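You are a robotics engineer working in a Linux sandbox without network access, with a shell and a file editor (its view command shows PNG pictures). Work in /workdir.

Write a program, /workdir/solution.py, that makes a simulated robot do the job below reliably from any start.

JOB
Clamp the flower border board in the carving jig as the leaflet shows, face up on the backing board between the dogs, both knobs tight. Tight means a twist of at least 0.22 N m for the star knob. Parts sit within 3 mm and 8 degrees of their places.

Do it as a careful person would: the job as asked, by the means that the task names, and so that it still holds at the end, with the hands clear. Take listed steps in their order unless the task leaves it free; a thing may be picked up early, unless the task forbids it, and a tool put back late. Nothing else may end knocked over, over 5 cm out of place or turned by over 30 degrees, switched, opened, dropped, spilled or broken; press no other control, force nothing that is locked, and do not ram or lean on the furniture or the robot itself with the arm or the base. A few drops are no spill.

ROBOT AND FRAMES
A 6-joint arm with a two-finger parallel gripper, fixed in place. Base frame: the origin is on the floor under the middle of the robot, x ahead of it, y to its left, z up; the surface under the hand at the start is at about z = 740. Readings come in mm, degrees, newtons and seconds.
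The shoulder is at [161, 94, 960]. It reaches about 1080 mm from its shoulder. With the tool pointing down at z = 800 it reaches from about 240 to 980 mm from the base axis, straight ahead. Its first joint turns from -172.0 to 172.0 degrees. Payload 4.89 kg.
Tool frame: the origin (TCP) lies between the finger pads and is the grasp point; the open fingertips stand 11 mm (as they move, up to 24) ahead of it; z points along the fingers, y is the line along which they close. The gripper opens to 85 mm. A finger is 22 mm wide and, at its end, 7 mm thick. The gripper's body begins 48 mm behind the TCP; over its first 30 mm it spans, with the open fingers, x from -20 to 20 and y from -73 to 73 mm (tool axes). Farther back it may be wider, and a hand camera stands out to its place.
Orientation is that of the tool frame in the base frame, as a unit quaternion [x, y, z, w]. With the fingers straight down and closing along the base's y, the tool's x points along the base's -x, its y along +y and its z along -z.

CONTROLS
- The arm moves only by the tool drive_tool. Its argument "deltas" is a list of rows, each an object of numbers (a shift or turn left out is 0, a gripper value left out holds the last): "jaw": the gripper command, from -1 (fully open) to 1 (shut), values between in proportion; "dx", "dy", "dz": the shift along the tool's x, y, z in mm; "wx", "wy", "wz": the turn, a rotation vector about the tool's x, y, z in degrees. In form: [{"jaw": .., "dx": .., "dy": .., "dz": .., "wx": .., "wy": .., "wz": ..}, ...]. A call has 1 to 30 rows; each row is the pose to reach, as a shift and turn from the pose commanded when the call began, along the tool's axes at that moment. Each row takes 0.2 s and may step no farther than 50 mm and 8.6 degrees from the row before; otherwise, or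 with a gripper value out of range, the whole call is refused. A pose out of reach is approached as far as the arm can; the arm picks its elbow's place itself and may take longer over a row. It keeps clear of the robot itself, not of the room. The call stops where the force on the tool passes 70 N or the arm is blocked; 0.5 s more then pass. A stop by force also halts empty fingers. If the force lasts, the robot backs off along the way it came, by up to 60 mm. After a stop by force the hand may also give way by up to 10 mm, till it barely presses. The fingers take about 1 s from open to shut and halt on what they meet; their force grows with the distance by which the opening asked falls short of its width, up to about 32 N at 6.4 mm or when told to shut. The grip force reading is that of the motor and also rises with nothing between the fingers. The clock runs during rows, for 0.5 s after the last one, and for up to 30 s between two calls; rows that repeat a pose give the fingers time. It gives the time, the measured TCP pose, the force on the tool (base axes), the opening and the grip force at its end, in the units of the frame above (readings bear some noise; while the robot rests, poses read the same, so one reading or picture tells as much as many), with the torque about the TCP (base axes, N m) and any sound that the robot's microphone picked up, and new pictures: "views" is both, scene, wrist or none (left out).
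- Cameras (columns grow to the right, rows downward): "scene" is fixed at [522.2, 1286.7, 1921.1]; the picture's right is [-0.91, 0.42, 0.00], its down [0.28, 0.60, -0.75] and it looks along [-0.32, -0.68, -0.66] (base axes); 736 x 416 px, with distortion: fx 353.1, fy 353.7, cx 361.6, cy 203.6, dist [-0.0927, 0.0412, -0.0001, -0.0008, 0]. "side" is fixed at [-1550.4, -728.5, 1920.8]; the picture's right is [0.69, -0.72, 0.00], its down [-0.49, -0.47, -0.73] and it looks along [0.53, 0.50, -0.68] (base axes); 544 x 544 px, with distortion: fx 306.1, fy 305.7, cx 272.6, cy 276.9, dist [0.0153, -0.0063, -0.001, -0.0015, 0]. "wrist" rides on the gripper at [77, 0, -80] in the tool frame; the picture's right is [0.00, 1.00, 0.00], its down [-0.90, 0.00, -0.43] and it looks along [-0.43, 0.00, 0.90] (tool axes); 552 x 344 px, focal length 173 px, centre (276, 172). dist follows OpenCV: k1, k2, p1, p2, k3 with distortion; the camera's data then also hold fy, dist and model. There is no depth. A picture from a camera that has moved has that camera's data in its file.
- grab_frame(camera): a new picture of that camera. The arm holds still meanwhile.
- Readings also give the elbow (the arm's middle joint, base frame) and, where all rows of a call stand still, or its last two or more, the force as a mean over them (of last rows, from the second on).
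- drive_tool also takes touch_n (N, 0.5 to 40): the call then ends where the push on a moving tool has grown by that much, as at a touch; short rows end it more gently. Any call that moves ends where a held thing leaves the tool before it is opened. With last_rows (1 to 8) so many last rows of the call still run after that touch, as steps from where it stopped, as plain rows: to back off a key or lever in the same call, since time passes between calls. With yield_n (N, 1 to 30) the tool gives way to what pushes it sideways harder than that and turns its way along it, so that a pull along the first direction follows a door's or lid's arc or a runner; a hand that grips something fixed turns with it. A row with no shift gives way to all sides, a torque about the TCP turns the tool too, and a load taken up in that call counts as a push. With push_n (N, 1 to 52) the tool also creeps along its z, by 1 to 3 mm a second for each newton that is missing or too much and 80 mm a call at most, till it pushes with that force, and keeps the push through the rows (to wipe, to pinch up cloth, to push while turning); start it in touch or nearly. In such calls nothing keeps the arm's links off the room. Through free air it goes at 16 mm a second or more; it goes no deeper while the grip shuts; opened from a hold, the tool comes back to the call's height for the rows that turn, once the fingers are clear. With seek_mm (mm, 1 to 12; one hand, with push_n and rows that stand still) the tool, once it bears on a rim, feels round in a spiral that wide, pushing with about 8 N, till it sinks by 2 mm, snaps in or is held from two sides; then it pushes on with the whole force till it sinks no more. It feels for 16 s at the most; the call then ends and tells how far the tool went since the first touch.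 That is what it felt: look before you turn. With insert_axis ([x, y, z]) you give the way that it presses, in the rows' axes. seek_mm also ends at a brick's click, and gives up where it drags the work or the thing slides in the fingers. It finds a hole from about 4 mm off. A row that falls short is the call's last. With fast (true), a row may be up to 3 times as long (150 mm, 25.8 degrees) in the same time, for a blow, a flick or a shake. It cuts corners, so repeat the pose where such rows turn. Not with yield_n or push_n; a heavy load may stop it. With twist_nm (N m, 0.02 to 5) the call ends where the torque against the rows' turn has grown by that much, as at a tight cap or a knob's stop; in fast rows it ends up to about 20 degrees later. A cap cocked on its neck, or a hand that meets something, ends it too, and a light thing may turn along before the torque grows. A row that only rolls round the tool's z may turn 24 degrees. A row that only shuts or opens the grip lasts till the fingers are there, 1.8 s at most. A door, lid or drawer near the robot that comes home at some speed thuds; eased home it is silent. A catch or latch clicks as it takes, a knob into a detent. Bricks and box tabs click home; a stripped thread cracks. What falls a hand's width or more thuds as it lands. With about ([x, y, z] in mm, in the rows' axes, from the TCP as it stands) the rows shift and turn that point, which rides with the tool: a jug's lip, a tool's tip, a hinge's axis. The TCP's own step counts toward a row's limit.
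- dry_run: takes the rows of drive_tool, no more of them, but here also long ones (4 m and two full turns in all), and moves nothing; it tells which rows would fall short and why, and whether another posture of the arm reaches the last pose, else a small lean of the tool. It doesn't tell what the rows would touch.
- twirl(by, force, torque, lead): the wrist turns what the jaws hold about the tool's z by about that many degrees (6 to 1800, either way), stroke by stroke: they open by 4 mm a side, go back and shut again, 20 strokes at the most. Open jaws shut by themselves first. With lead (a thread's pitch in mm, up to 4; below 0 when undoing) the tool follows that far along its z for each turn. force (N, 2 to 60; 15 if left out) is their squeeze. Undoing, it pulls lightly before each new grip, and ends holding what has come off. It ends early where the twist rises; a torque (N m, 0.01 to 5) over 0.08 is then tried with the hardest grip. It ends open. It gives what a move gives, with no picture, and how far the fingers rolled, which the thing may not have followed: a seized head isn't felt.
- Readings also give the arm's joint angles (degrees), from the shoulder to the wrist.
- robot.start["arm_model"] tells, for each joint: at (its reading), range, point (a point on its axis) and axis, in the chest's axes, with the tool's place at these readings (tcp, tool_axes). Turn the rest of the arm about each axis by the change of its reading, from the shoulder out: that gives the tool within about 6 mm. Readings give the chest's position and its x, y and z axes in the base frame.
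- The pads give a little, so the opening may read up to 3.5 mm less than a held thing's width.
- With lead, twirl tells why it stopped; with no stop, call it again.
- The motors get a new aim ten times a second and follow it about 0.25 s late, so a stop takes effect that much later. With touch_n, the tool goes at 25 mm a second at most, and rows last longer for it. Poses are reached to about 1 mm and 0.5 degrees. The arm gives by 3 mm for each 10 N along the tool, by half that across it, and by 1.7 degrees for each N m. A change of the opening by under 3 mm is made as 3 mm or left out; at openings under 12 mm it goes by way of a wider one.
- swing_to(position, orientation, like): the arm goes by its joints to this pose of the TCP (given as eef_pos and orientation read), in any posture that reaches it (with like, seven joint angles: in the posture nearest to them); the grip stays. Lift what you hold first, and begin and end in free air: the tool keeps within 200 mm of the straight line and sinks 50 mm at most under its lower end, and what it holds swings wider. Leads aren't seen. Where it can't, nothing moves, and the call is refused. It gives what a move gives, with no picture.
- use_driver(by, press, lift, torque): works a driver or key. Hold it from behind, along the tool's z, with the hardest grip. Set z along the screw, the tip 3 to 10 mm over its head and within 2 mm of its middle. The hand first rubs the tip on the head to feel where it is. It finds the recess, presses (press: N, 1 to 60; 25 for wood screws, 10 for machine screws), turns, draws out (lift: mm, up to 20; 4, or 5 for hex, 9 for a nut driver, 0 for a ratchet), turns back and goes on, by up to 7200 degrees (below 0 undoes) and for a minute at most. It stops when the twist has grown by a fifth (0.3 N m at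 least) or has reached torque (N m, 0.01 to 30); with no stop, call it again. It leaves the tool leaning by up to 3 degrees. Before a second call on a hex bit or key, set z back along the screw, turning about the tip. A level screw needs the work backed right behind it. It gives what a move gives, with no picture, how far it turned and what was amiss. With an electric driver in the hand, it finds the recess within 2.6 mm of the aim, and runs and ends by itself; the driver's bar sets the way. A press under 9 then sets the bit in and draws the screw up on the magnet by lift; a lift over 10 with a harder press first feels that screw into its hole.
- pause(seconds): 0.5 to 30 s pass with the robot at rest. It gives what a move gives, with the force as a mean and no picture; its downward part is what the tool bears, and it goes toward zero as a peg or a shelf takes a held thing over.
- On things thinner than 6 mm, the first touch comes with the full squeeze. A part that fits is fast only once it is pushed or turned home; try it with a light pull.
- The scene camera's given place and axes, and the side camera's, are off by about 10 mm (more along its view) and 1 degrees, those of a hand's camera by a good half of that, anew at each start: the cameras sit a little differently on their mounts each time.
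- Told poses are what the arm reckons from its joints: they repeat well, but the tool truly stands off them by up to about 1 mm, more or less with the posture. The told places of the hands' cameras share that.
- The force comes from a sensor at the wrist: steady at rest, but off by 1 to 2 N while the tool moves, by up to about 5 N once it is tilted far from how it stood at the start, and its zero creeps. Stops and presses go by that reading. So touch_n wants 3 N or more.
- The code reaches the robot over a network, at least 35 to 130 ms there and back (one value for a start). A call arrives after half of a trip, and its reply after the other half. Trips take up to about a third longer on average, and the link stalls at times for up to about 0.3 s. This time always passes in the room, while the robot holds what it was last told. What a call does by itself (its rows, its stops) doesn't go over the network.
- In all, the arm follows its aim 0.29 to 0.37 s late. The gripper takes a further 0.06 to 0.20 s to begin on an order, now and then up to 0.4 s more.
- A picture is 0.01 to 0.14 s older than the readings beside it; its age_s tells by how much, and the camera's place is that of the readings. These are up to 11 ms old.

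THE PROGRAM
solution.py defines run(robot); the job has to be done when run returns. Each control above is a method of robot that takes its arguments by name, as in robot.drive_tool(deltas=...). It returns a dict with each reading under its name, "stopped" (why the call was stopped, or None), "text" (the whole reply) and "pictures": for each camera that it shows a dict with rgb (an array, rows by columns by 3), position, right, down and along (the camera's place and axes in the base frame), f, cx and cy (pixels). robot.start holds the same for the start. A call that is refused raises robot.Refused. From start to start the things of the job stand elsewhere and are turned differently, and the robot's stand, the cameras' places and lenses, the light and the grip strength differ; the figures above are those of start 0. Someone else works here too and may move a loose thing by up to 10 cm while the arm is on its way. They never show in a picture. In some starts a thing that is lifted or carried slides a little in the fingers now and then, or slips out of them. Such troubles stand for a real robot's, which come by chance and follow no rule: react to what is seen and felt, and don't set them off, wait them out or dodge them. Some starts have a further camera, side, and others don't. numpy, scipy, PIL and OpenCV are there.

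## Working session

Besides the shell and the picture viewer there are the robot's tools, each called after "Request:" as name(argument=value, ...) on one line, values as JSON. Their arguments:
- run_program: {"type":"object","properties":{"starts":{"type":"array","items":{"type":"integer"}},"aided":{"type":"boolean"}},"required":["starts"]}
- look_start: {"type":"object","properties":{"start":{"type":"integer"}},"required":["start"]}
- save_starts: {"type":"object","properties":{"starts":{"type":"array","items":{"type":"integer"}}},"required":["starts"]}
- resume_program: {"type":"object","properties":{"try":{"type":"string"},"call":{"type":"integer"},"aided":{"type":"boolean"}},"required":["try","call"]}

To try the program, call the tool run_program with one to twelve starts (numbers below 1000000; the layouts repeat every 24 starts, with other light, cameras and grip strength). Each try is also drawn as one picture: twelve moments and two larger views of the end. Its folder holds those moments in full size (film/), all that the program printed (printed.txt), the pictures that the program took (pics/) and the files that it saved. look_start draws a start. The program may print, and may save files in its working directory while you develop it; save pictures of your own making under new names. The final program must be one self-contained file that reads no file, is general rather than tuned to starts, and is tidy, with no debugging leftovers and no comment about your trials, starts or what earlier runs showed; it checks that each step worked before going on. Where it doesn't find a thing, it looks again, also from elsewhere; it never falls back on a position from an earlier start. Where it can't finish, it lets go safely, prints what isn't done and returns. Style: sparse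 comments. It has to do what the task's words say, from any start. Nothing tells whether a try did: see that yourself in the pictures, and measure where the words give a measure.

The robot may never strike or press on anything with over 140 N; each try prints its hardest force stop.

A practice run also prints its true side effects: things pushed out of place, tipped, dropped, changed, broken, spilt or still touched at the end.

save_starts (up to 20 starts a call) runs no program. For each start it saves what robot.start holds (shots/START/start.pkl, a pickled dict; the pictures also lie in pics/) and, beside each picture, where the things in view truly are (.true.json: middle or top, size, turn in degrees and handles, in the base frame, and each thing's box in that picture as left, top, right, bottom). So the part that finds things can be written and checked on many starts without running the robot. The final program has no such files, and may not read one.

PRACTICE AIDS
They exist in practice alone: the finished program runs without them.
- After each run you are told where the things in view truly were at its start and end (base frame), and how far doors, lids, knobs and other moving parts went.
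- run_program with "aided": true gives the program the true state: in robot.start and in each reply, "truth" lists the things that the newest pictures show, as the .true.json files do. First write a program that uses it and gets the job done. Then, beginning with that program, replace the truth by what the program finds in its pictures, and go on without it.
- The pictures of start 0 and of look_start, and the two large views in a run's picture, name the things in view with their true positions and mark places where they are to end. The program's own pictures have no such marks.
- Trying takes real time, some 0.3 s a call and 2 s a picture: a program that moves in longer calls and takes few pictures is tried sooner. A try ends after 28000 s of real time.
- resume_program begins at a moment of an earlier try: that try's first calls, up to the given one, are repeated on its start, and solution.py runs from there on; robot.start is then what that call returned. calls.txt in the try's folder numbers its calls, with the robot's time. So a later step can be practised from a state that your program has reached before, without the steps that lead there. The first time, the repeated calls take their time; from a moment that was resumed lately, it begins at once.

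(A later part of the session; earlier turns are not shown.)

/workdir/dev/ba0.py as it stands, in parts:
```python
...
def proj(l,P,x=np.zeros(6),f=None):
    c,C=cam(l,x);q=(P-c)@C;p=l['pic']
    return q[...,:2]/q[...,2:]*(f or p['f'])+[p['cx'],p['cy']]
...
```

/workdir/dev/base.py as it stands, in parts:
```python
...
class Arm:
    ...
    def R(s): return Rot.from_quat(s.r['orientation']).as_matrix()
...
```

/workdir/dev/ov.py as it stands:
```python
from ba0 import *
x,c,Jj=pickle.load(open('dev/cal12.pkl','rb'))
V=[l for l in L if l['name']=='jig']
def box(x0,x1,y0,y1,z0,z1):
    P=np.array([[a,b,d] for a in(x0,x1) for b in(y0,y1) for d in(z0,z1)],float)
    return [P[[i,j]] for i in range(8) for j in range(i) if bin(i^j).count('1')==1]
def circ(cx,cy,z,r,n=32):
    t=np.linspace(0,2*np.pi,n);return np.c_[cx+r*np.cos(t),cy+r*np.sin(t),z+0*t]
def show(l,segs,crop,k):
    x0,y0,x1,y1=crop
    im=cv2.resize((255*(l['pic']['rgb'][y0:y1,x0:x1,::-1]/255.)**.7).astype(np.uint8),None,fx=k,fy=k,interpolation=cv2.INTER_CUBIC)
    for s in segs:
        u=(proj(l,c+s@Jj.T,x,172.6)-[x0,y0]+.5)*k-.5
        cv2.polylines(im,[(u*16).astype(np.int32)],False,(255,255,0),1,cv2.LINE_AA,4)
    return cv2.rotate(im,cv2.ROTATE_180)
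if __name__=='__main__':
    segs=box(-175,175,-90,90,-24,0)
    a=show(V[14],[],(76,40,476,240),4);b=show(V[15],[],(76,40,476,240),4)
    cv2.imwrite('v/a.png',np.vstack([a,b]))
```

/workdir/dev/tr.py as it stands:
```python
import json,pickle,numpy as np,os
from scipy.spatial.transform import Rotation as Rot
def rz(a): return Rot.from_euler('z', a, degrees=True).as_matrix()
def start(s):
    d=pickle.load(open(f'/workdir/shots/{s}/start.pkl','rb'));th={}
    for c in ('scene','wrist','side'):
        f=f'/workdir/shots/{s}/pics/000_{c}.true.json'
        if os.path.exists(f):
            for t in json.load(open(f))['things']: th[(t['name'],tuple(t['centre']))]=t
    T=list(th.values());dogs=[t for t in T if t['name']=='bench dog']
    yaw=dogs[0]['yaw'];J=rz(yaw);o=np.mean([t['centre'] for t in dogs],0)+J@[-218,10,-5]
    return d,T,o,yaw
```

```bash
cd /workdir; cat > dev/fm.py <<'EOF'
from ov import *
def tip(w): return 11+0.925*(np.sqrt(57.15**2-(w/2-4.9)**2)-43.04)
ims=[]
for l in [V[7]]+[l for l in L if l['name']=='jaw'][::1][:3]:
    w=l['width'];t=tip(w);segs=[]
    for s in(-1,1):
        segs+=box(-11,11,s*w/2,s*(w/2+7.5),t-38,t)+box(-14,14,s*(w/2+4),s*(w/2+28),t-50,t-28)
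    segs+=box(-20,20,-30,30,-60,-48)
    im=cv2.resize((255*(l['pic']['rgb'][170:,96:456,::-1]/255.)**.6).astype(np.uint8),None,fx=2.4,fy=2.4,interpolation=cv2.INTER_CUBIC)
    for s in segs:
        u=(proj(l,l['p']+s@l['R'].T,x,172.6)-[96,170]+.5)*2.4-.5
        cv2.polylines(im,[(u*16).astype(np.int32)],False,(255,255,0),1,cv2.LINE_AA,4)
    ims.append(im)
cv2.imwrite('v/a.png',np.vstack([np.hstack(ims[:2]),np.hstack(ims[2:])]))
M=pickle.load(open('runs/007_start12/log.pkl','rb'))+pickle.load(open('runs/006_start12/log.pkl','rb'))
print([(i,m['name'][:5]) for i,m in enumerate(M)])
EOF
python3 dev/fm.py
```

```text
[(0, 'pre'), (1, 'pale '), (2, 'pale '), (3, 'pale '), (4, 'pale '), (5, 'pre'), (6, 'flowe'), (7, 'flowe'), (8, 'flowe'), (9, 'flowe'), (10, 'pre'), (11, 'clamp'), (12, 'clamp'), (13, 'clamp'), (14, 'clamp'), (15, 'pre'), (16, 'clamp'), (17, 'clamp'), (18, 'clamp'), (19, 'clamp'), (20, 'pre'), (21, 'star '), (22, 'star '), (23, 'star '), (24, 'star '), (25, 'star '), (26, 'star '), (27, 'star '), (28, 'pre'), (29, 'star '), (30, 'star '), (31, 'star '), (32, 'star '), (33, 'star '), (34, 'star '), (35, 'star '), (36, 'dog'), (37, 'bench'), (38, 'bench'), (39, 'bench'), (40, 'bench'), (41, 'bench'), (42, 'bench'), (43, 'bench'), (44, 'bench')]
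```

View /workdir/v/a.png

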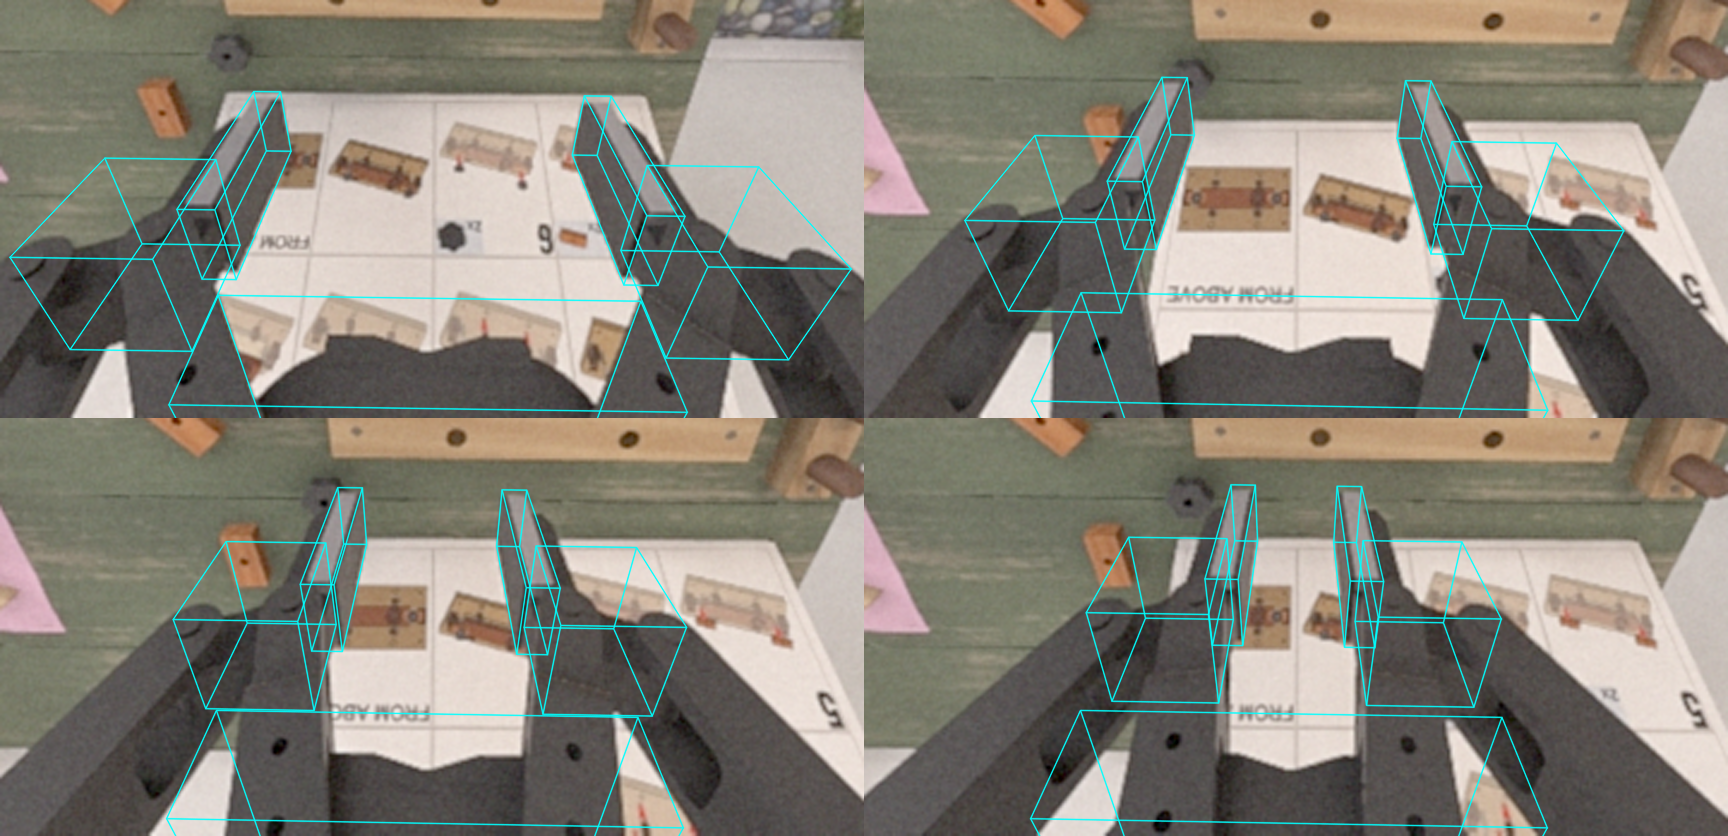

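```bash
mkdir -p /workdir/src; cd /workdir; cat > src/a_head.py <<'EOF'
"""Clamp the flower border board in the carving jig.

Lengths are in mm and angles in degrees. The jig frame has its origin on top of the plate, in
its middle, with x towards the dog rack and y towards the bench's front edge.
"""
import itertools
from dataclasses import dataclass

import cv2
import numpy as np
from scipy.ndimage import map_coordinates
from scipy.optimize import least_squares
from scipy.spatial.transform import Rotation

BENCH_HEIGHT = 740.0
BENCH = -26.0
PLATE = (160.0, 85.5)
HOLES = np.array([[x, y, 0.0] for x in (-65, 65) for y in (-69.6, -41, 41, 69.6)])
HOLE_RADIUS = 7.5
STUD_X, STUD_TOP = 118.0, 67.0
RACK_X, RACK_Y = 218.0, -10.0

DOWN = np.diag([-1.0, 1.0, -1.0])
UP = np.array([0.0, 0.0, 1.0])


class Trouble(Exception):
    """The job cannot go on."""


def turn(vector):
    return Rotation.from_rotvec(vector, degrees=True).as_matrix()


def yawed(angle):
    return turn([0, 0, angle])


def hand_axes(yaw, tilt=0.0):
    """Tool axes with the camera facing along yaw; a positive tilt lowers the camera."""
    return yawed(yaw) @ DOWN @ turn([0, -tilt, 0])


def wrap(angle, period=360.0):
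    return (angle + period / 2) % period - period / 2


def heading(vector):
    return float(np.degrees(np.arctan2(vector[1], vector[0])))


def corners(x0, x1, y0, y1, z0, z1):
    return np.array(list(itertools.product((x0, x1), (y0, y1), (z0, z1))), float)


def fingertip(opening):
    """How far the fingertips stand ahead of the TCP."""
    return 11 + 0.925 * (np.sqrt(57.15 ** 2 - (opening / 2 - 4.9) ** 2) - 43.04)


@dataclass
class Pose:
    p: np.ndarray
    R: np.ndarray

    def __call__(self, points):
        return np.asarray(points, float) @ self.R.T + self.p

    def __matmul__(self, other):
        return Pose(self(other.p), self.R @ other.R)

    def inverse(self):
        return Pose(-self.R.T @ self.p, self.R.T)

    def shifted(self, by):
        return Pose(self.p + by, self.R)

    def nudged(self, by):
        """Shifted by by[:3] and turned by by[3:] along its own axes."""
        return self @ Pose(np.asarray(by[:3], float), turn(by[3:]))


def flat_pose(x, y, z, yaw=0.0):
    return Pose(np.array([x, y, z], float), yawed(yaw))


EOF
cat > src/b_view.py <<'EOF'
# ---------------------------------------------------------------- pictures

class View:
    """A picture with its camera's pose in the frame that is worked in."""

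    def __init__(self, picture, tool=None, opening=85.0):
        self.rgb = np.ascontiguousarray(picture["rgb"])
        axes = np.array([picture[key] for key in ("right", "down", "along")], float).T
        self.told = Pose(np.array(picture["position"], float), Rotation.from_matrix(axes).as_matrix())
        self.told_tool = tool
        self.camera, self.tool = self.told, tool
        self.opening = opening
        self.focal = np.array([picture["f"], picture.get("fy", picture["f"])], float)
        self.centre = np.array([picture["cx"], picture["cy"]], float)
        self.dist = picture.get("dist")
        self.height, self.width = self.rgb.shape[:2]
        self.smooth = cv2.GaussianBlur(self.rgb.astype(np.float32), (0, 0), 0.6)
        self.free = self.gripper_mask()

    def place(self, frame, mount):
        """Refer the view to a frame, with the camera's error on its mount taken out."""
        self.camera = frame.inverse() @ self.told.nudged(mount)
        self.tool = frame.inverse() @ self.told_tool
        self.free = self.gripper_mask()
        return self

    def project(self, points, camera=None):
        local = (camera or self.camera).inverse()(points)
        xy = local[..., :2] / np.maximum(local[..., 2:], 1e-3)
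        if self.dist is not None:
            r2 = np.minimum((xy ** 2).sum(-1, keepdims=True), 2.5)
            xy = xy * (1 + self.dist[0] * r2 + self.dist[1] * r2 ** 2)
        return xy * self.focal + self.centre

    def on_plane(self, pixels, z, camera=None):
        camera = camera or self.camera
        xy = (np.asarray(pixels, float) - self.centre) / self.focal
        rays = np.concatenate([xy, np.ones_like(xy[..., :1])], -1) @ camera.R.T
        return camera.p + rays * ((z - camera.p[2]) / np.minimum(rays[..., 2], -1e-6))[..., None]

    def gripper_mask(self):
        free = np.ones((self.height, self.width), np.uint8)
        if self.tool is None:
            return free
        half, tip = self.opening / 2, fingertip(self.opening)
        slack = 6.0 if self.camera is self.told else 0.7
        shapes = [corners(-20, 20, -45, 45, -70, -56)]
        for side in ([1, 1, 1], [1, -1, 1]):
            shapes += [corners(-11, 11, half - slack, half + 7.5 + slack, tip - 40, tip + slack) * side,
                       corners(-8, 8, half, half + 14 + slack, tip - 45, tip - 12 + slack) * side,
                       np.r_[corners(-15, 15, half, half + 34, tip - 62, tip - 42 + slack),
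                             corners(-20, 20, 14, 78, -95, -70)] * side]
        for shape in shapes:
            outline = cv2.convexHull(np.round(self.project(self.tool(shape))).astype(np.int32))
            cv2.fillConvexPoly(free, outline, 0)
        free[int(self.project(self.tool([0, 0, -62]))[1]):] = 0
        return cv2.erode(free, np.ones((3, 3), np.uint8))

    def sees(self, pixels):
        u, v = np.moveaxis(np.round(pixels).astype(int), -1, 0)
        inside = (u > 0) & (v > 0) & (u < self.width - 1) & (v < self.height - 1)
        return inside & (self.free[np.where(inside, v, 0), np.where(inside, u, 0)] > 0)

    def sample(self, image, pixels):
        where = np.clip(pixels, -9, 9999).astype(np.float32)
        flat = cv2.remap(image, where.reshape(where.shape[0], -1, 2), None, cv2.INTER_LINEAR)
        return flat.reshape(pixels.shape[:-1] + image.shape[2:])


def shades(rgb):
    """Colours as log red/green, log green/blue and log brightness."""
    rgb = np.asarray(rgb, np.float32) + 3
    return np.log(np.stack([rgb[..., 0] / rgb[..., 1], rgb[..., 1] / rgb[..., 2], rgb.mean(-1)], -1))


def grid(xs, ys, z):
    x, y = np.meshgrid(xs, ys)
    return np.stack([x, y, np.full_like(x, z, float)], -1)


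# ---------------------------------------------------------------- finding the jig

def jig_template(yaw, step):
    span = np.arange(-212, 213, step)
    x, y, _ = np.moveaxis(grid(span, span, 0) @ yawed(yaw), -1, 0)
    plate = (abs(x) < PLATE[0]) & (abs(y) < PLATE[1])
    used = (abs(x) < PLATE[0] + 22) & (abs(y) < PLATE[1] + 28)
    heel = (abs(abs(x) - 146) < 20) & (abs(y) < 26)
    hole = (abs(abs(x) - 65) < 8) & (abs(abs(y) - 55) < 22) & (abs(abs(y) - 55) > 7)
    red, light = plate.astype(np.float32), (plate & ~heel & ~hole).astype(np.float32)
    return red, light, used.astype(np.float32)


def jig_guesses(view, step=4):
    """Likely (score, frame) pairs for the jig, from a picture of any camera."""
    z = BENCH_HEIGHT - BENCH
    span = np.arange(-1200, 1201, step)
    pixels = view.project(grid(span, span, z))
    seen = view.sees(pixels).astype(np.float32)
    colour = view.sample(shades(view.smooth), pixels)
    layers = [(colour[..., 0] + 0.5 * colour[..., 1]) * seen, (colour[..., 2] - 4.5) * seen]
    best, best_yaw = np.zeros(seen.shape), np.zeros(seen.shape)
    for yaw in range(0, 180, 5):
        *patterns, used = jig_template(yaw, step)

        def gather(image, weights):
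            return cv2.filter2D(image, -1, weights * used, borderType=cv2.BORDER_CONSTANT)

        count = np.maximum(gather(seen, 1), 1)
        score = np.clip(count / used.sum() / 0.8, 0, 1)
        for layer, pattern in zip(layers, patterns):
            mean, share = gather(layer, 1) / count, gather(seen, pattern) / count
            spread = np.maximum(gather(layer * layer, 1) / count - mean ** 2, 0.005)
            common = gather(layer, pattern) / count - mean * share
            score *= np.sqrt(np.clip(common / np.sqrt(spread * np.maximum(share - share ** 2, 0.15)), 0, 1))
        best_yaw[score > best] = yaw
        best = np.maximum(best, score)
    guesses = []
    for _ in range(3):
        row, column = np.unravel_index(best.argmax(), best.shape)
        frame = flat_pose(span[column], span[row], z, best_yaw[row, column])
        if frame.inverse()([0, 0, 0])[1] < 0:
            frame = frame.nudged([0, 0, 0, 0, 0, 180])
        guesses.append((float(best[row, column]), frame))
        cv2.circle(best, (int(column), int(row)), 120 // step, 0, -1)
    return guesses


def dark_spots(view):
    """Places on the plate's plane where the picture shows something like a dog hole."""
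    red = view.smooth[..., 0]
    around = cv2.medianBlur(view.rgb[..., 0].copy(), 41)
    count, _, stats, middles = cv2.connectedComponentsWithStats((red < 0.6 * around).astype(np.uint8))
    spots = []
    for (_, _, wide, high, area), middle in zip(stats[1:count], middles[1:count]):
        if area > 12 and area > 0.5 * wide * high and view.sees(middle):
            spot, right, below = view.on_plane(middle + np.array([[0, 0], [1, 0], [0, 1]]), 0)
            if 90 < area * np.linalg.norm(np.cross(right - spot, below - spot)) < 300:
                spots.append(spot)
    return np.reshape(spots, (-1, 3))


def match_holes(view):
    """The jig's pose in the view's frame by its pattern of holes, or None."""
    spots = dark_spots(view)
    best, found = (5, 0), None
    for a, b in itertools.permutations(spots, 2):
        for i, j in ((1, 5), (2, 6), (0, 4), (3, 7)):
            yaw = heading(b - a)
            if abs(np.linalg.norm(b - a) - 130) < 10 and abs(yaw) < 40:
                pose = Pose((a + b) / 2 - yawed(yaw) @ (HOLES[i] + HOLES[j]) / 2, yawed(yaw))
                gaps = np.linalg.norm(pose(HOLES)[:, None] - spots, axis=2).min(1)
                merit = ((gaps < 6).sum(), -np.minimum(gaps, 6).sum())
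                if merit > best:
                    best, found = merit, pose
    return found


def hole_rims(view):
    """(hole, pixels on its rim) for each hole that shows clearly."""
    angles = np.linspace(0, 2 * np.pi, 24, endpoint=False)
    ring = np.c_[np.cos(angles), np.sin(angles), 0 * angles]
    steps = np.arange(-3, 3.01, 0.25)
    rims = []
    for spot in dark_spots(view):
        gaps = np.linalg.norm(HOLES - spot, axis=1)
        rim = view.project(spot + HOLE_RADIUS * ring)
        along = np.roll(rim, -1, 0) - np.roll(rim, 1, 0)
        normal = along[:, ::-1] * [1, -1] / np.linalg.norm(along, axis=1, keepdims=True)
        normal *= np.sign(((rim - rim.mean(0)) * normal).sum())
        if gaps.min() > 13 or not view.sees(rim + 3 * normal).all():
            continue
        lines = rim[:, None] + normal[:, None] * steps[:, None]
        slope = np.gradient(map_coordinates(view.smooth[..., 0], lines.T[::-1], order=3).T, axis=1)
        peak = slope.max(1, keepdims=True)
        if peak.min() > max(0.3 * np.median(peak), 1.0):
            weight = np.maximum(slope - 0.6 * peak, 0)
            rims.append((HOLES[gaps.argmin()], rim + normal * (weight @ steps / weight.sum(1))[:, None]))
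    return rims


def calibrate(sightings, frame, mount):
    """Fit the jig's frame and the camera's error on its mount to (view, rims) pairs."""
    def unpack(x):
        return frame.nudged([*x[:3], 0, 0, x[3]]), x[4:10]

    def misfit(x):
        jig, error = unpack(x)
        parts = [0.25 * error / [4, 4, 4, 0.5, 0.5, 0.5], [0.25 * (jig.p[2] - BENCH_HEIGHT + BENCH) / 0.5]]
        for view, rims in sightings:
            camera = jig.inverse() @ view.told.nudged(error)
            for hole, rim in rims:
                off = view.on_plane(rim, 0, camera) - hole
                radial = np.linalg.norm(off, axis=1)
                parts.append(2 * ((radial - radial.mean()) @ (off / radial[:, None]))[:2] / len(rim))
        return np.concatenate(parts)

    fit = least_squares(misfit, np.r_[np.zeros(4), mount], loss="soft_l1", f_scale=0.5)
    return *unpack(fit.x), float(np.sqrt(np.mean(fit.fun[7:] ** 2)))


EOF
cat > dev/t1.py <<'EOF'
import sys,time
from tr import *
exec(open('src/a_head.py').read()+open('src/b_view.py').read())
for s in range(24):
    d,T,o,yaw=start(s);row=[];t0=time.time()
    for c,p in d['pictures'].items():
        tool=Pose(np.array(d['eef_pos']),Rotation.from_quat(d['orientation']).as_matrix()) if c=='wrist' else None
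        v=View(p,tool)
        g=jig_guesses(v)
        row.append(c+' '+' '.join('%.2f/%d/%d'%(sc,np.linalg.norm(f.p-o),wrap(heading(f.R[:,0])-yaw)) for sc,f in g[:2]))
    print(s,' | '.join(row),round(time.time()-t0,1))
EOF
python3 dev/t1.py
```

```text
0 scene 0.65/32/0 0.58/548/-90 | wrist 0.70/11/0 0.53/569/-90 | side 0.71/2128/-180 0.58/83/0 16.2
1 scene 0.74/32/0 0.58/2092/-180 | wrist 0.63/6/5 0.32/126/55 | side 0.74/2117/-180 0.62/36/0 17.4
2 scene 0.63/30/0 0.57/587/-90 | wrist 0.52/572/-90 0.40/50/-15 | side 0.56/2101/-180 0.56/549/-90 16.0
3 scene 0.66/2093/-180 0.56/589/-90 | wrist 0.39/656/-20 0.37/577/-20 | side 0.81/8/0 0.58/575/-90 16.3
4 scene 0.60/30/0 0.49/2097/-180 | wrist 0.45/48/110 0.33/122/100 | side 0.69/11/0 0.56/546/-90 17.6
5 scene 0.67/30/0 0.54/539/-90 | wrist 0.61/14/0 0.32/357/75 | side 0.80/16/0 0.58/532/-90 17.6
6 scene 0.71/31/0 0.57/2135/-180 | wrist 0.83/7/0 0.37/127/0 | side 0.75/2118/-180 0.62/35/0 17.2
7 scene 0.64/12/5 0.49/2071/-180 | wrist 0.55/572/-90 0.48/7/5 | side 0.63/2096/-180 0.62/26/5 16.2
8 scene 0.64/2109/-180 0.64/10/0 | wrist 0.50/590/-90 0.43/29/0 | side 0.79/19/0 0.61/2074/-175 16.2
9 scene 0.76/23/0 0.59/589/-90 | wrist 0.64/13/5 0.31/1243/165 | side 0.72/15/0 0.58/560/-90 16.9
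10 scene 0.72/34/0 0.54/530/-90 | wrist 0.70/12/0 0.36/112/0 | side 0.78/13/0 0.57/593/-90 14.6
11 scene 0.73/21/0 0.57/585/-90 | wrist 0.55/15/0 0.53/570/-90 | side 0.61/53/0 0.53/2096/-170 14.6
12 scene 0.73/22/0 0.54/514/-90 | wrist 0.52/563/-90 0.45/6/0 | side 0.72/11/0 0.57/568/-95 14.3
13 scene 0.79/23/0 0.49/2102/-180 | wrist 0.80/11/0 0.61/553/-90 | side 0.69/15/0 0.59/2109/-180 13.9
14 scene 0.67/3/0 0.54/567/-90 | wrist 0.71/5/0 0.34/1292/0 | side 0.60/2110/-180 0.56/526/-90 14.7
15 scene 0.79/34/0 0.56/2112/-180 | wrist 0.79/4/0 0.56/555/-90 | side 0.67/2105/-180 0.63/3/0 14.4
16 scene 0.82/26/0 0.57/584/-90 | wrist 0.60/11/0 0.28/303/40 | side 0.61/2105/-180 0.46/49/65 17.2
17 scene 0.77/2136/-180 0.56/597/-90 | wrist 0.53/12/10 0.30/1268/165 | side 0.72/2104/-180 0.57/602/-90 19.1
18 scene 0.71/36/0 0.56/580/-90 | wrist 0.53/577/-90 0.35/17/0 | side 0.60/2098/-180 0.60/29/0 19.5
19 scene 0.47/578/-90 0.45/52/0 | wrist 0.74/2/0 0.48/541/-90 | side 0.51/610/-90 0.42/1291/180 16.5
20 scene 0.76/20/0 0.55/2078/-180 | wrist 0.72/13/0 0.52/573/-90 | side 0.87/19/0 0.48/1890/-90 14.8
21 scene 0.64/17/0 0.58/2094/-180 | wrist 0.78/15/0 0.65/567/-90 | side 0.70/2124/-180 0.64/27/0 14.7
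22 scene 0.54/22/0 0.54/497/-90 | wrist 0.55/20/0 0.47/553/-90 | side 0.64/10/0 0.48/530/-90 14.2
23 scene 0.70/54/0 0.56/488/-90 | wrist 0.57/10/0 0.33/291/5 | side 0.52/16/0 0.44/540/-90 14.4
```

```bash
cd /workdir; python3 - <<'EOF'
s=open('src/b_view.py').read()
i=s.index('def jig_template');j=s.index('def dark_spots')
s=s[:i]+'''def jig_template(yaw, step):
    span = np.arange(-35, 36) * step
    x, y, _ = np.moveaxis(grid(span, span, 0) @ yawed(yaw), -1, 0)
    plate = (abs(x) < PLATE[0]) & (abs(y) < PLATE[1])
    used = (abs(x) < PLATE[0] + 22) & (abs(y) < PLATE[1] + 28)
    heel = (abs(abs(x) - 146) < 20) & (abs(y) < 26)
    hole = (abs(abs(x) - 65) < 8) & (abs(abs(y) - 55) < 22) & (abs(abs(y) - 55) > 7)
    return [np.float32(part) for part in (plate, plate & ~heel, plate & ~heel & ~hole, used)]


def jig_guesses(view, step=6):
    """Likely (score, frame) pairs for the jig, from a picture of any camera."""
    z = BENCH_HEIGHT - BENCH
    span = np.arange(-1200, 1201, step)
    places = grid(span, span, z)
    pixels = view.project(places)
    seen = view.sees(pixels).astype(np.float32)
    layers = np.moveaxis(view.sample(shades(view.smooth), pixels) - np.float32([0, 0.3, 4.5]), -1, 0) * seen
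    best, best_yaw = np.zeros(seen.shape), np.zeros(seen.shape)
    for yaw in range(0, 180, 6):
        *patterns, used = jig_template(yaw, step)

        def gather(image, weights):
            return cv2.filter2D(image, -1, weights * used, borderType=cv2.BORDER_CONSTANT)

        count = np.maximum(gather(seen, 1), 1)
        score = np.clip(count / used.sum() / 0.7, 0, 1) * (np.linalg.norm(places[..., :2], axis=2) < 1050)
        for layer, pattern in zip(layers, patterns):
            mean, share = gather(layer, 1) / count, gather(seen, pattern) / count
            spread = np.maximum(gather(layer * layer, 1) / count - mean ** 2, 0.003)
            common = gather(layer, pattern) / count - mean * share
            score *= np.cbrt(np.clip(common / np.sqrt(spread * np.maximum(share - share ** 2, 0.15)), 0, 1))
        best_yaw[score > best] = yaw
        best = np.maximum(best, score)
    guesses = []
    for _ in range(3):
        row, column = np.unravel_index(best.argmax(), best.shape)
        frame = flat_pose(span[column], span[row], z, best_yaw[row, column])
        if frame.inverse()([0, 0, 0])[1] < 0:
            frame = frame.nudged([0, 0, 0, 0, 0, 180])
        guesses.append((float(best[row, column]), frame))
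        cv2.circle(best, (int(column), int(row)), 120 // step, 0, -1)
    return guesses


def ranked_guesses(views):
    """Frames where the jig may be, those first that several pictures agree on."""
    guesses = [guess for view in views for guess in jig_guesses(view) if guess[0] > 0.3]

    def merit(guess):
        return guess[0] + sum(score ** 2 for score, frame in guesses if np.linalg.norm(frame.p - guess[1].p) < 90)

    frames = []
    for _, frame in sorted(guesses, key=merit, reverse=True):
        if all(np.linalg.norm(frame.p - other.p) > 90 for other in frames):
            frames.append(frame)
    return frames


'''+s[j:]
open('src/b_view.py','w').write(s)
EOF
cat > dev/t1.py <<'EOF'
import sys,time
from tr import *
exec(open('src/a_head.py').read()+open('src/b_view.py').read())
jg=jig_guesses;cache={}
def jig_guesses(v):
    if id(v) not in cache: cache[id(v)]=jg(v)
    return cache[id(v)]
for s in range(24):
    d,T,o,yaw=start(s);row=[];t0=time.time();V=[];cache.clear()
    for c,p in d['pictures'].items():
        tool=Pose(np.array(d['eef_pos']),Rotation.from_quat(d['orientation']).as_matrix()) if c=='wrist' else None
        v=View(p,tool);V.append(v)
        g=jig_guesses(v)
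        row.append(c[:2]+' '+' '.join('%.2f/%d'%(sc,np.linalg.norm(f.p-o)) for sc,f in g[:2]))
    print(s,' | '.join(row),[(int(np.linalg.norm(f.p-o)),int(wrap(heading(f.R[:,0])-yaw))) for f in (ranked_guesses(V)[0],ranked_guesses(V[:2])[0])],round(time.time()-t0,1))
EOF
python3 dev/t1.py
```

```text
0 sc 0.49/40 0.41/826 | wr 0.57/11 0.28/132 | si 0.45/96 0.39/1481 [(11, -3), (11, -3)] 9.8
1 sc 0.64/32 0.31/117 | wr 0.59/8 0.34/128 | si 0.50/41 0.35/519 [(32, 3), (32, 3)] 9.7
2 sc 0.56/29 0.36/118 | wr 0.36/69 0.26/61 | si 0.43/8 0.34/122 [(29, 3), (29, 3)] 10.2
3 sc 0.37/276 0.36/77 | wr 0.35/69 0.35/173 | si 0.68/5 0.39/117 [(5, 3), (77, 27)] 10.0
4 sc 0.51/39 0.33/268 | wr 0.49/47 0.36/118 | si 0.55/14 0.38/1500 [(39, 3), (39, 3)] 10.4
5 sc 0.53/31 0.37/95 | wr 0.62/11 0.31/1045 | si 0.68/18 0.38/142 [(11, 3), (11, 3)] 10.1
6 sc 0.53/23 0.38/809 | wr 0.72/6 0.34/129 | si 0.55/26 0.32/539 [(6, -3), (6, -3)] 10.3
7 sc 0.55/15 0.32/125 | wr 0.49/6 0.29/128 | si 0.54/34 0.37/110 [(6, 3), (15, 3)] 10.4
8 sc 0.46/18 0.31/318 | wr 0.46/42 0.24/88 | si 0.66/19 0.34/319 [(19, 3), (42, -3)] 10.2
9 sc 0.62/21 0.33/104 | wr 0.55/16 0.31/119 | si 0.61/14 0.35/1081 [(21, 3), (21, 3)] 10.2
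10 sc 0.55/38 0.27/155 | wr 0.59/16 0.36/693 | si 0.71/10 0.30/136 [(10, 0), (16, 0)] 9.8
11 sc 0.57/45 0.35/78 | wr 0.57/17 0.30/115 | si 0.49/55 0.34/122 [(17, -3), (17, -3)] 9.7
12 sc 0.62/25 0.36/148 | wr 0.47/4 0.39/182 | si 0.58/10 0.32/110 [(25, 3), (25, 3)] 9.5
13 sc 0.62/23 0.33/699 | wr 0.70/7 0.34/130 | si 0.53/24 0.38/108 [(7, -3), (7, -3)] 9.5
14 sc 0.50/26 0.34/97 | wr 0.64/12 0.30/127 | si 0.39/17 0.29/128 [(12, 9), (12, 9)] 10.0
15 sc 0.66/33 0.36/789 | wr 0.66/6 0.30/127 | si 0.44/11 0.34/121 [(33, -3), (33, -3)] 10.0
16 sc 0.68/26 0.34/131 | wr 0.60/21 0.29/118 | si 0.45/46 0.32/234 [(26, -3), (26, -3)] 10.3
17 sc 0.43/53 0.39/95 | wr 0.44/9 0.29/137 | si 0.46/485 0.44/418 [(9, 9), (9, 9)] 10.5
18 sc 0.55/50 0.35/83 | wr 0.38/18 0.33/183 | si 0.46/10 0.33/119 [(50, 3), (50, 3)] 10.0
19 sc 0.39/80 0.38/103 | wr 0.67/6 0.29/126 | si 0.36/109 0.33/169 [(6, 0), (6, 0)] 9.9
20 sc 0.60/18 0.31/120 | wr 0.69/15 0.34/177 | si 0.76/16 0.34/116 [(16, -3), (15, -3)] 10.0
21 sc 0.47/23 0.30/287 | wr 0.66/17 0.33/126 | si 0.46/32 0.45/502 [(17, -3), (17, -3)] 9.9
22 sc 0.45/31 0.33/282 | wr 0.54/20 0.34/100 | si 0.53/24 0.39/1158 [(20, -3), (20, -3)] 9.8
23 sc 0.53/59 0.34/179 | wr 0.46/13 0.27/123 | si 0.41/54 0.36/1666 [(59, -3), (59, -3)] 9.7
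```

```bash
cd /workdir; cat > src/c_arm.py <<'EOF'
# ---------------------------------------------------------------- the arm

ROW_KEYS = ("dx", "dy", "dz", "wx", "wy", "wz")


class Kinematics:
    JOINTS = [0, 1, 3, 4, 5, 6]

    def __init__(self, start):
        model = start["arm_model"]
        self.at, self.limits, self.points, self.axes = (
            np.array(model[key], float)[self.JOINTS] for key in ("at", "range", "point", "axis"))
        self.axes /= np.linalg.norm(self.axes, axis=1, keepdims=True)
        self.chest = Pose(np.array(start["chest position"], float), np.array(start["chest axes"], float).T)
        self.tool = Pose(np.array(model["tcp"], float), Rotation.from_matrix(np.array(model["tool_axes"]).T).as_matrix())

    def forward(self, angles):
        pose, points, axes = self.chest, [], []
        for R, point, axis in zip(turn(self.axes * (angles - self.at)[:, None]), self.points, self.axes):
            points.append(pose(point))
            axes.append(pose.R @ axis)
            pose = pose @ Pose(point - R @ point, R)
        return pose @ self.tool, np.array(points), np.array(axes)

    def solve(self, target):
        """Joint angles for a tool pose in the start's posture, or None if it is not well in reach."""
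        angles = self.at.copy()
        swing = wrap(heading(target.p) - heading(self.chest(self.tool.p)))
        angles[[0, 5]] += swing, swing - wrap(heading(target.R[:, 1]) - heading(self.tool.R[:, 1]))
        for _ in range(25):
            pose, points, axes = self.forward(angles)
            error = np.r_[(target.p - pose.p) / 300, Rotation.from_matrix(target.R @ pose.R.T).as_rotvec()]
            if abs(error).max() < 1e-3:
                angles[5] = wrap(angles[5])
                inside = (angles > self.limits[:, 0] + 6) & (angles < self.limits[:, 1] - 6)
                return angles if inside.all() and angles[2] > 30 and 35 < angles[4] < 145 else None
            jacobian = np.c_[np.cross(axes, pose.p - points) / 300, axes].T
            step = np.degrees(np.linalg.solve(jacobian.T @ jacobian + 1e-4 * np.eye(6), jacobian.T @ error))
            angles += step * min(1, 25 / abs(step).max())
            angles[2] = max(angles[2], 10)
        return None


class Arm:
    """Moves the tool, given in the jig frame, and keeps the last readings."""

    def __init__(self, robot):
        self.robot = robot
        self.reply = robot.start
        self.kinematics = Kinematics(robot.start)
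        self.frame = flat_pose(0, 0, 0)
        self.mount = np.zeros(6)

    @property
    def told_tool(self):
        return Pose(np.array(self.reply["eef_pos"], float), Rotation.from_quat(self.reply["orientation"]).as_matrix())

    @property
    def tool(self):
        return self.frame.inverse() @ self.told_tool

    @property
    def opening(self):
        return float(self.reply["gripper_width"])

    @property
    def angles(self):
        return np.array(self.reply["joint angles"], float)[Kinematics.JOINTS]

    def solve(self, pose):
        return self.kinematics.solve(self.frame @ pose)

    def drive(self, rows, opening=None, **options):
        deltas = [dict(zip(ROW_KEYS, map(float, row))) for row in rows]
        if opening is not None:
            deltas = [dict(row, jaw=float(np.clip(1 - opening / 42.5, -1, 1))) for row in deltas]
        self.reply = self.robot.drive_tool(deltas=deltas, **options)
        return self.reply["stopped"]

    def move(self, target, step=35.0, opening=None, **options):
        """Go straight to a pose, turning the way that the wrist allows. Returns why it stopped short."""
        goal = self.solve(target)
        while True:
            start = self.tool
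            spin = wrap(heading(target.R[:, 1]) - heading(start.R[:, 1]))
            if goal is not None:
                change = goal - self.angles
                spin += 360 * round((change[0] - change[5] - spin) / 360)
            lean = Rotation.from_matrix(start.R.T @ yawed(-spin) @ target.R).as_rotvec(degrees=True)
            count = int(np.ceil(max(np.linalg.norm(target.p - start.p) / step,
                                    (abs(spin) + np.linalg.norm(lean)) / 7.5, 1)))
            rows = []
            for share in np.arange(1, min(count, 22) + 1) / count:
                axes = yawed(spin * share) @ start.R @ turn(lean * share)
                rows.append(np.r_[start.R.T @ (target.p - start.p) * share,
                                  Rotation.from_matrix(start.R.T @ axes).as_rotvec(degrees=True)])
            stopped = self.drive(rows + rows[-1:], opening, **options)
            if stopped or count <= 22:
                return stopped

    def rise(self, height, step=35.0):
        tool = self.tool
        return self.move(tool.shifted(UP * (height - tool.p[2])), step) if tool.p[2] < height - 2 else None

    def travel(self, target, height, opening=None):
        """Go to a pose with the TCP at least at the given height on the way across."""
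        above = target.shifted(UP * max(height - target.p[2], 0))
        return (self.rise(height) or self.move(above, opening=opening)
                or (self.move(target) if above.p[2] > target.p[2] + 1 else None))

    def set_jaws(self, opening):
        return self.drive([np.zeros(6)], opening)

    def pause(self, seconds=0.5):
        self.reply = self.robot.pause(seconds=seconds)
        return self.reply

    def look(self):
        picture = self.robot.grab_frame(camera="wrist")["pictures"]["wrist"]
        return View(picture, self.told_tool, self.opening).place(self.frame, self.mount)


EOF
cat > src/d_model.py <<'EOF'
# ---------------------------------------------------------------- things and grasps

@dataclass
class Block:
    """A box, or a cylinder along its z, that the hand has to keep off."""
    pose: Pose
    half: tuple
    round: bool = False

    def distance(self, points):
        local = self.pose.inverse()(points)
        if self.round:
            local = np.stack([np.hypot(local[..., 0], local[..., 1]), 0 * local[..., 0], local[..., 2]], -1)
        outside = abs(local) - self.half
        return np.linalg.norm(np.maximum(outside, 0), axis=-1) + np.minimum(outside.max(-1), 0)

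    def hides(self, eye, points):
        start, ends = self.pose.inverse()(eye), self.pose.inverse()(points)
        rays = np.where(abs(ends - start) < 1e-6, 1e-6, ends - start)
        half = np.array(self.half) - 0.7
        low, high = (-half - start) / rays, (half - start) / rays
        enter, leave = np.minimum(low, high).max(-1), np.maximum(low, high).min(-1)
        return (enter < leave) & (enter < 1) & (leave > 0)


def block(x0, x1, y0, y1, z0, z1):
    return Block(flat_pose((x0 + x1) / 2, (y0 + y1) / 2, (z0 + z1) / 2),
                 (abs(x1 - x0) / 2, abs(y1 - y0) / 2, (z1 - z0) / 2))


FIXTURE = [block(-2000, 300, -450, 330, BENCH - 60, BENCH),
           block(-PLATE[0], PLATE[0], -PLATE[1], PLATE[1], BENCH - 20, 0),
           block(RACK_X - 18, RACK_X + 18, RACK_Y - 108, RACK_Y + 108, BENCH - 20, 0)]
for end in (-1, 1):
    FIXTURE += [block(end * 134, end * 158, -21, 21, -5, 36),
                block(end * 134, end * 158, 15, 21, 30, 42), block(end * 134, end * 158, -21, -15, 30, 42),
                Block(flat_pose(end * STUD_X, 0, STUD_TOP / 2), (4, 4, STUD_TOP / 2), True)]


def disc(radius, z, x=0.0, y=0.0, count=24):
    angles = np.linspace(0, 2 * np.pi, count, endpoint=False)
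    return np.c_[x + radius * np.cos(angles), y + radius * np.sin(angles), np.full(count, float(z))]


def slab(length, width, height):
    return [corners(-length / 2, length / 2, -width / 2, width / 2, -height / 2, height / 2)]


def star():
    pieces = [np.r_[disc(9, -11), disc(9, -2)], np.r_[disc(16, -2), disc(16, 11)]]
    for angle in np.radians(np.arange(30, 360, 60)):
        x, y = 14.5 * np.cos(angle), 14.5 * np.sin(angle)
        pieces.append(np.r_[disc(5, -2, x, y, 12), disc(5, 11, x, y, 12)])
    return pieces


@dataclass(eq=False)
class Kind:
    """A kind of part: its frame is in its middle, with z up as it sits in the jig."""
    name: str
    half: tuple
    pieces: list
    colour: tuple
    width: float
    tip_height: float
    round: bool = False


DOG = Kind("bench dog", (12, 12, 25), [np.r_[disc(12, -5), disc(12, 22), disc(9.5, 25)], np.r_[disc(7, -25), disc(7, -5)]],
           (0.38, -0.03, -0.1), 24, 27, True)
BACKING = Kind("pale backing board", (110, 28, 8), slab(220, 56, 16), (0.18, 0.06, 0.83), 56, 3)
FLOWER = Kind("flower border board", (110, 28, 10), slab(220, 56, 20), (0.62, 0.19, 0.1), 56, 3)
BAR = Kind("clamp bar", (30, 14, 8), slab(60, 28, 16), (0.55, 0.32, 0.42), 28, 3)
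KNOB = Kind("star knob", (20, 20, 11), star(), (0.03, -0.19, -0.38), 34.4, 7, True)


@dataclass(eq=False)
class Part:
    kind: Kind
    pose: Pose

    @property
    def block(self):
        return Block(self.pose, self.kind.half, self.kind.round)

    @property
    def bottom(self):
        return min(self.pose(piece)[:, 2].min() for piece in self.kind.pieces)


def shell(x0, x1, y0, y1, z0, z1, step):
    axes = [np.linspace(a, b, int(np.ceil(abs(b - a) / step)) + 1) for a, b in ((x0, x1), (y0, y1), (z0, z1))]
    points = np.stack(np.meshgrid(*axes, indexing="ij"), -1)
    outer = np.ones(points.shape[:3], bool)
    outer[1:-1, 1:-1, 1:-1] = False
    return points[outer]


def hand_points(opening):
    """Points on the gripper, the wrist and the camera, in the tool frame."""
    half, tip = opening / 2, fingertip(opening)
    finger = np.r_[shell(-11, 11, half, half + 7.5, tip - 38, tip, 5.5),
                   shell(-8, 8, half + 7, half + 14, tip - 45, tip - 12, 6),
                   shell(-15, 15, half, half + 34, tip - 62, tip - 42, 8),
                   shell(-20, 20, 0, 58 + 0.18 * opening, -80, -48, 10)]
    body = [disc(42 if z > -150 else 50, z) for z in range(-75, -300, -15)]
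    return np.concatenate([finger, finger * [1, -1, 1], *body, shell(45, 102, -28, 28, -115, -66, 9)])


def clearance(points, blocks):
    return min(float(each.distance(points).min()) for each in blocks)


EOF
cat > dev/truthjob.py <<'EOF'
import pickle, time
class Rec:
    def __init__(s, robot):
        s.robot = robot; s.start = robot.start; s.Refused = robot.Refused; s.truth = robot.start.get('truth'); s.last = None
    def __getattr__(s, k):
        f = getattr(s.robot, k)
        def g(**kw):
            r = f(**kw)
            if k == 'grab_frame': s.truth = r.get('truth'); s.pic = r['pictures'][kw['camera']]
            ex = [l[:170] for l in r['text'].split('\n') if not l.startswith(('t:','eef','orien','ft_','gripper_w','grasp_f','joint','elbow','chest','mean f','taken')) and 'changed by as much' not in l]
            if ex: print('      >', k, r.get('t'), ex)
            return r
        return g

def run(robot):
    log = []
    try: job(Rec(robot), log)
    finally: pickle.dump(log, open('log.pkl', 'wb'))

def job(robot, log):
    arm = Arm(robot)
    kinds = {k.name: k for k in (DOG, BACKING, FLOWER, BAR, KNOB)}
    def look(tag, **kw):
        v = arm.look()
        log.append(dict(tag=tag, pic=robot.pic, tool=(arm.told_tool.p, arm.told_tool.R), opening=arm.opening, truth=robot.truth, frame=(arm.frame.p, arm.frame.R), mount=arm.mount, t=arm.reply['t'], **kw))
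        return v
    def parts():
        out = []
        for t in robot.truth:
            if t['name'] in kinds:
                p = Part(kinds[t['name']], arm.frame.inverse() @ flat_pose(*t['centre'], t['yaw'])); p.tilt = t['tilt']; out.append(p)
        return out
    def near(kind, p):
        c = [q for q in parts() if q.kind is kind]
        return min(c, key=lambda q: np.linalg.norm(q.pose.p - p)) if c else None
    views = [View(p, arm.told_tool if n == 'wrist' else None) for n, p in robot.start['pictures'].items()]
    arm.frame = ranked_guesses(views)[0]
    print('stop', arm.travel(Pose(np.array([0, 0, 270.]), hand_axes(-90, -10)), 270))
    v = look('first'); m = match_holes(v)
    arm.frame = arm.frame @ m
    sight = []
    for x, y, z, yaw, tilt in ((0, -40, 150, -90, 0), (0, 0, 125, 0, 0), (0, 0, 125, 70, 0), (0, -30, 125, -90, 28), (0, 0, 125, 180, 0), (0, 20, 170, -90, -25)):
        arm.move(Pose(np.array([x, y, z], float), hand_axes(yaw, tilt)))
        v = look('cal'); sight.append((v, hole_rims(v)))
        arm.frame, arm.mount, rms = calibrate(sight, arm.frame, arm.mount)
    print('cal', [len(r) for _, r in sight], arm.frame.p.round(1), round(heading(arm.frame.R[:, 0]), 2), arm.mount.round(2), round(rms, 2))
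    known = {}
    def survey():
        out = []
        for x, y, z in ((40, 20, 230), (-250, 20, 230)):
            arm.travel(Pose(np.array([x, y, z], float), hand_axes(-90, -15)), 130, 85); look('survey')
            out += [p for p in parts() if all(np.linalg.norm(p.pose.p - q.pose.p) > 3 for q in out)]
        return out
    world = survey()
    print('dogs', [p.pose.p.round(1).tolist() for p in world if p.kind is DOG])
    def plan(part, goals):
        k = part.kind; yaw0 = heading(part.pose.R[:, 0]); best = None
        others = FIXTURE + [p.block for p in world if p is not part]
        cloud = hand_points(k.width + 16)
        yaws = {DOG: range(0, 360, 30), KNOB: range(30, 390, 60)}.get(k, (0, 180))
        for tilt in (0, -12, -20, -28, 15):
            for dy in yaws:
                R = hand_axes(yaw0 + dy, tilt)
                g = np.r_[part.pose.p[:2], part.pose.p[2] - k.half[2] + k.tip_height + 10 * np.cos(np.radians(tilt)) + 11 * abs(np.sin(np.radians(tilt)))]
                tool = Pose(g - R[:, 2] * (fingertip(k.width) - 10), R)
                if arm.solve(tool) is None or arm.solve(tool.shifted(UP * (115 - tool.p[2]))) is None: continue
                c = clearance(tool(cloud), others)
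                if c < 1.5: continue
                for goal in goals:
                    t2 = goal @ part.pose.inverse() @ tool
                    if arm.solve(t2.shifted(UP * 60)) is None or clearance(t2(hand_points(k.width + 10)), others) < 1.5: continue
                    cost = abs(wrap(yaw0 + dy + 90)) + 0.5 * abs(wrap(heading(t2.R[:, 1]) - heading(R[:, 1])))
                    if best is None or cost < best[0]: best = cost, tool, goal, tilt
            if best: return best
    def hand(part, nominal, tag):
        look(tag, kind=part.kind.name, nominal=(nominal.p, nominal.R)); q = near(part.kind, (arm.tool @ nominal).p)
        if q is None: print('   ', tag, 'not seen'); return None
        d = (arm.tool.inverse() @ q.pose).p - nominal.p
        if np.linalg.norm(d) > 1.6 or q.tilt > 1: print('   SLID', tag, arm.reply['t'], d.round(1), 'tilt', q.tilt, 'at', q.pose.p.round(), 'w', arm.opening)
        return d
    jobs = [(DOG, flat_pose(x, y, 5)) for x, y in ((-65, 41), (65, 41), (-65, -41), (65, -41))]
    jobs += [(BACKING, flat_pose(0, 0, 8, 180)), (FLOWER, flat_pose(0, 0, 26, 180))] + [(BAR, flat_pose(x, 0, 44)) for x in (118, -118)] + [(KNOB, flat_pose(x, 0, 70)) for x in (118, -118)]
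    done = []
    for kind, goal in jobs:
        for attempt in range(4):
            c = [p for p in world if p.kind is kind and p.tilt < 5 and all(np.linalg.norm(p.pose.p - d) > 5 for d in done)]
            if not c: print('NONE LEFT', kind.name); break
            part = max(c, key=lambda p: p.pose.p[1])
            goals = [goal.nudged([0, 0, 0, 0, 0, a]) for a in {DOG: range(0, 360, 30), KNOB: range(0, 360, 60), FLOWER: (0,)}.get(kind, (0, 180))]
            t0 = time.process_time(); pl = plan(part, goals)
            if pl is None: print('NO PLAN', kind.name, part.pose.p); break
            _, tool, g, tilt = pl
            print(kind.name, part.pose.p.round(), 'tilt', tilt, 't', arm.reply['t'], 'plan %.1f' % (time.process_time() - t0))
            arm.travel(tool.shifted(UP * (110 - tool.p[2])), 110, kind.width + 16); look('hover', kind=kind.name)
            q = near(kind, part.pose.p)
            if q is None or np.linalg.norm(q.pose.p - part.pose.p) > 2:
                print('   MOVED', q and (q.pose.p - part.pose.p).round(), q and wrap(heading(q.pose.R[:, 0]) - heading(part.pose.R[:, 0]))); world = survey(); continue
            arm.move(tool.shifted(UP * 30)); look('low', kind=kind.name)
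            q = near(kind, part.pose.p)
            if q is None or np.linalg.norm(q.pose.p - part.pose.p) > 2:
                print('   MOVED LATE', q and (q.pose.p - part.pose.p).round()); world = survey(); continue
            arm.move(tool, 5, touch_n=8); arm.set_jaws(0)
            if abs(arm.opening - kind.width) > 2.5: print('   BAD GRIP', arm.opening); arm.set_jaws(kind.width + 16); world = survey(); continue
            nominal = arm.tool.inverse() @ part.pose; nominal.p[1] = 0
            hand(part, nominal, 'grip')
            high = arm.tool.p[2] + 80 - part.bottom
            stop = arm.move(arm.tool.shifted(UP * 25), 8) or arm.rise(high); d = hand(part, nominal, 'lifted')
            t2 = g @ nominal.inverse()
            if not stop: stop = arm.travel(t2.shifted(UP * (high - t2.p[2])), high); d = hand(part, nominal, 'over')
            if stop or d is None or np.linalg.norm(d) > 25:
                print('   LOST', stop); arm.pause(1); look('lost'); old = world; world = survey()
                print('   now', [(p.kind.name, p.pose.p.round().tolist(), p.tilt) for p in world if all(np.linalg.norm(p.pose.p - o.pose.p) > 3 for o in old)]); continue
            if np.linalg.norm(d) > 1.6: nominal = nominal.shifted(d * [1, 0, 1]); t2 = g @ nominal.inverse()
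            entry = {DOG: 20, BACKING: 30, FLOWER: 14, BAR: 31, KNOB: 8}[kind]
            stop = arm.move(t2.shifted(UP * (entry + 6)), 15); hand(part, nominal, 'near')
            arm.move(t2.shifted(-UP * 6), 4, touch_n=6); left = arm.tool.p[2] - t2.p[2]
            if left > 2.5:
                arm.drive([np.zeros(6)] * 3, push_n=10, seek_mm=4, insert_axis=(arm.tool.R.T @ -UP).tolist())
            print('    left %.1f -> %.1f' % (left, arm.tool.p[2] - t2.p[2]))
            arm.set_jaws(kind.width + 10); arm.rise(125); look('placed', kind=kind.name)
            q = near(kind, g.p); err = q.pose.p - g.p if q else np.ones(3) * 99
            if np.linalg.norm(err) > 1.8: print('   PLACED OFF', err.round(1), q and q.tilt)
            if np.linalg.norm(err) > 5: world = survey(); continue
            part.pose = q.pose; done.append(g.p); break
    survey()
EOF
cat src/a_head.py src/b_view.py src/c_arm.py src/d_model.py dev/truthjob.py > solution.py
```

```text
(no output)
```

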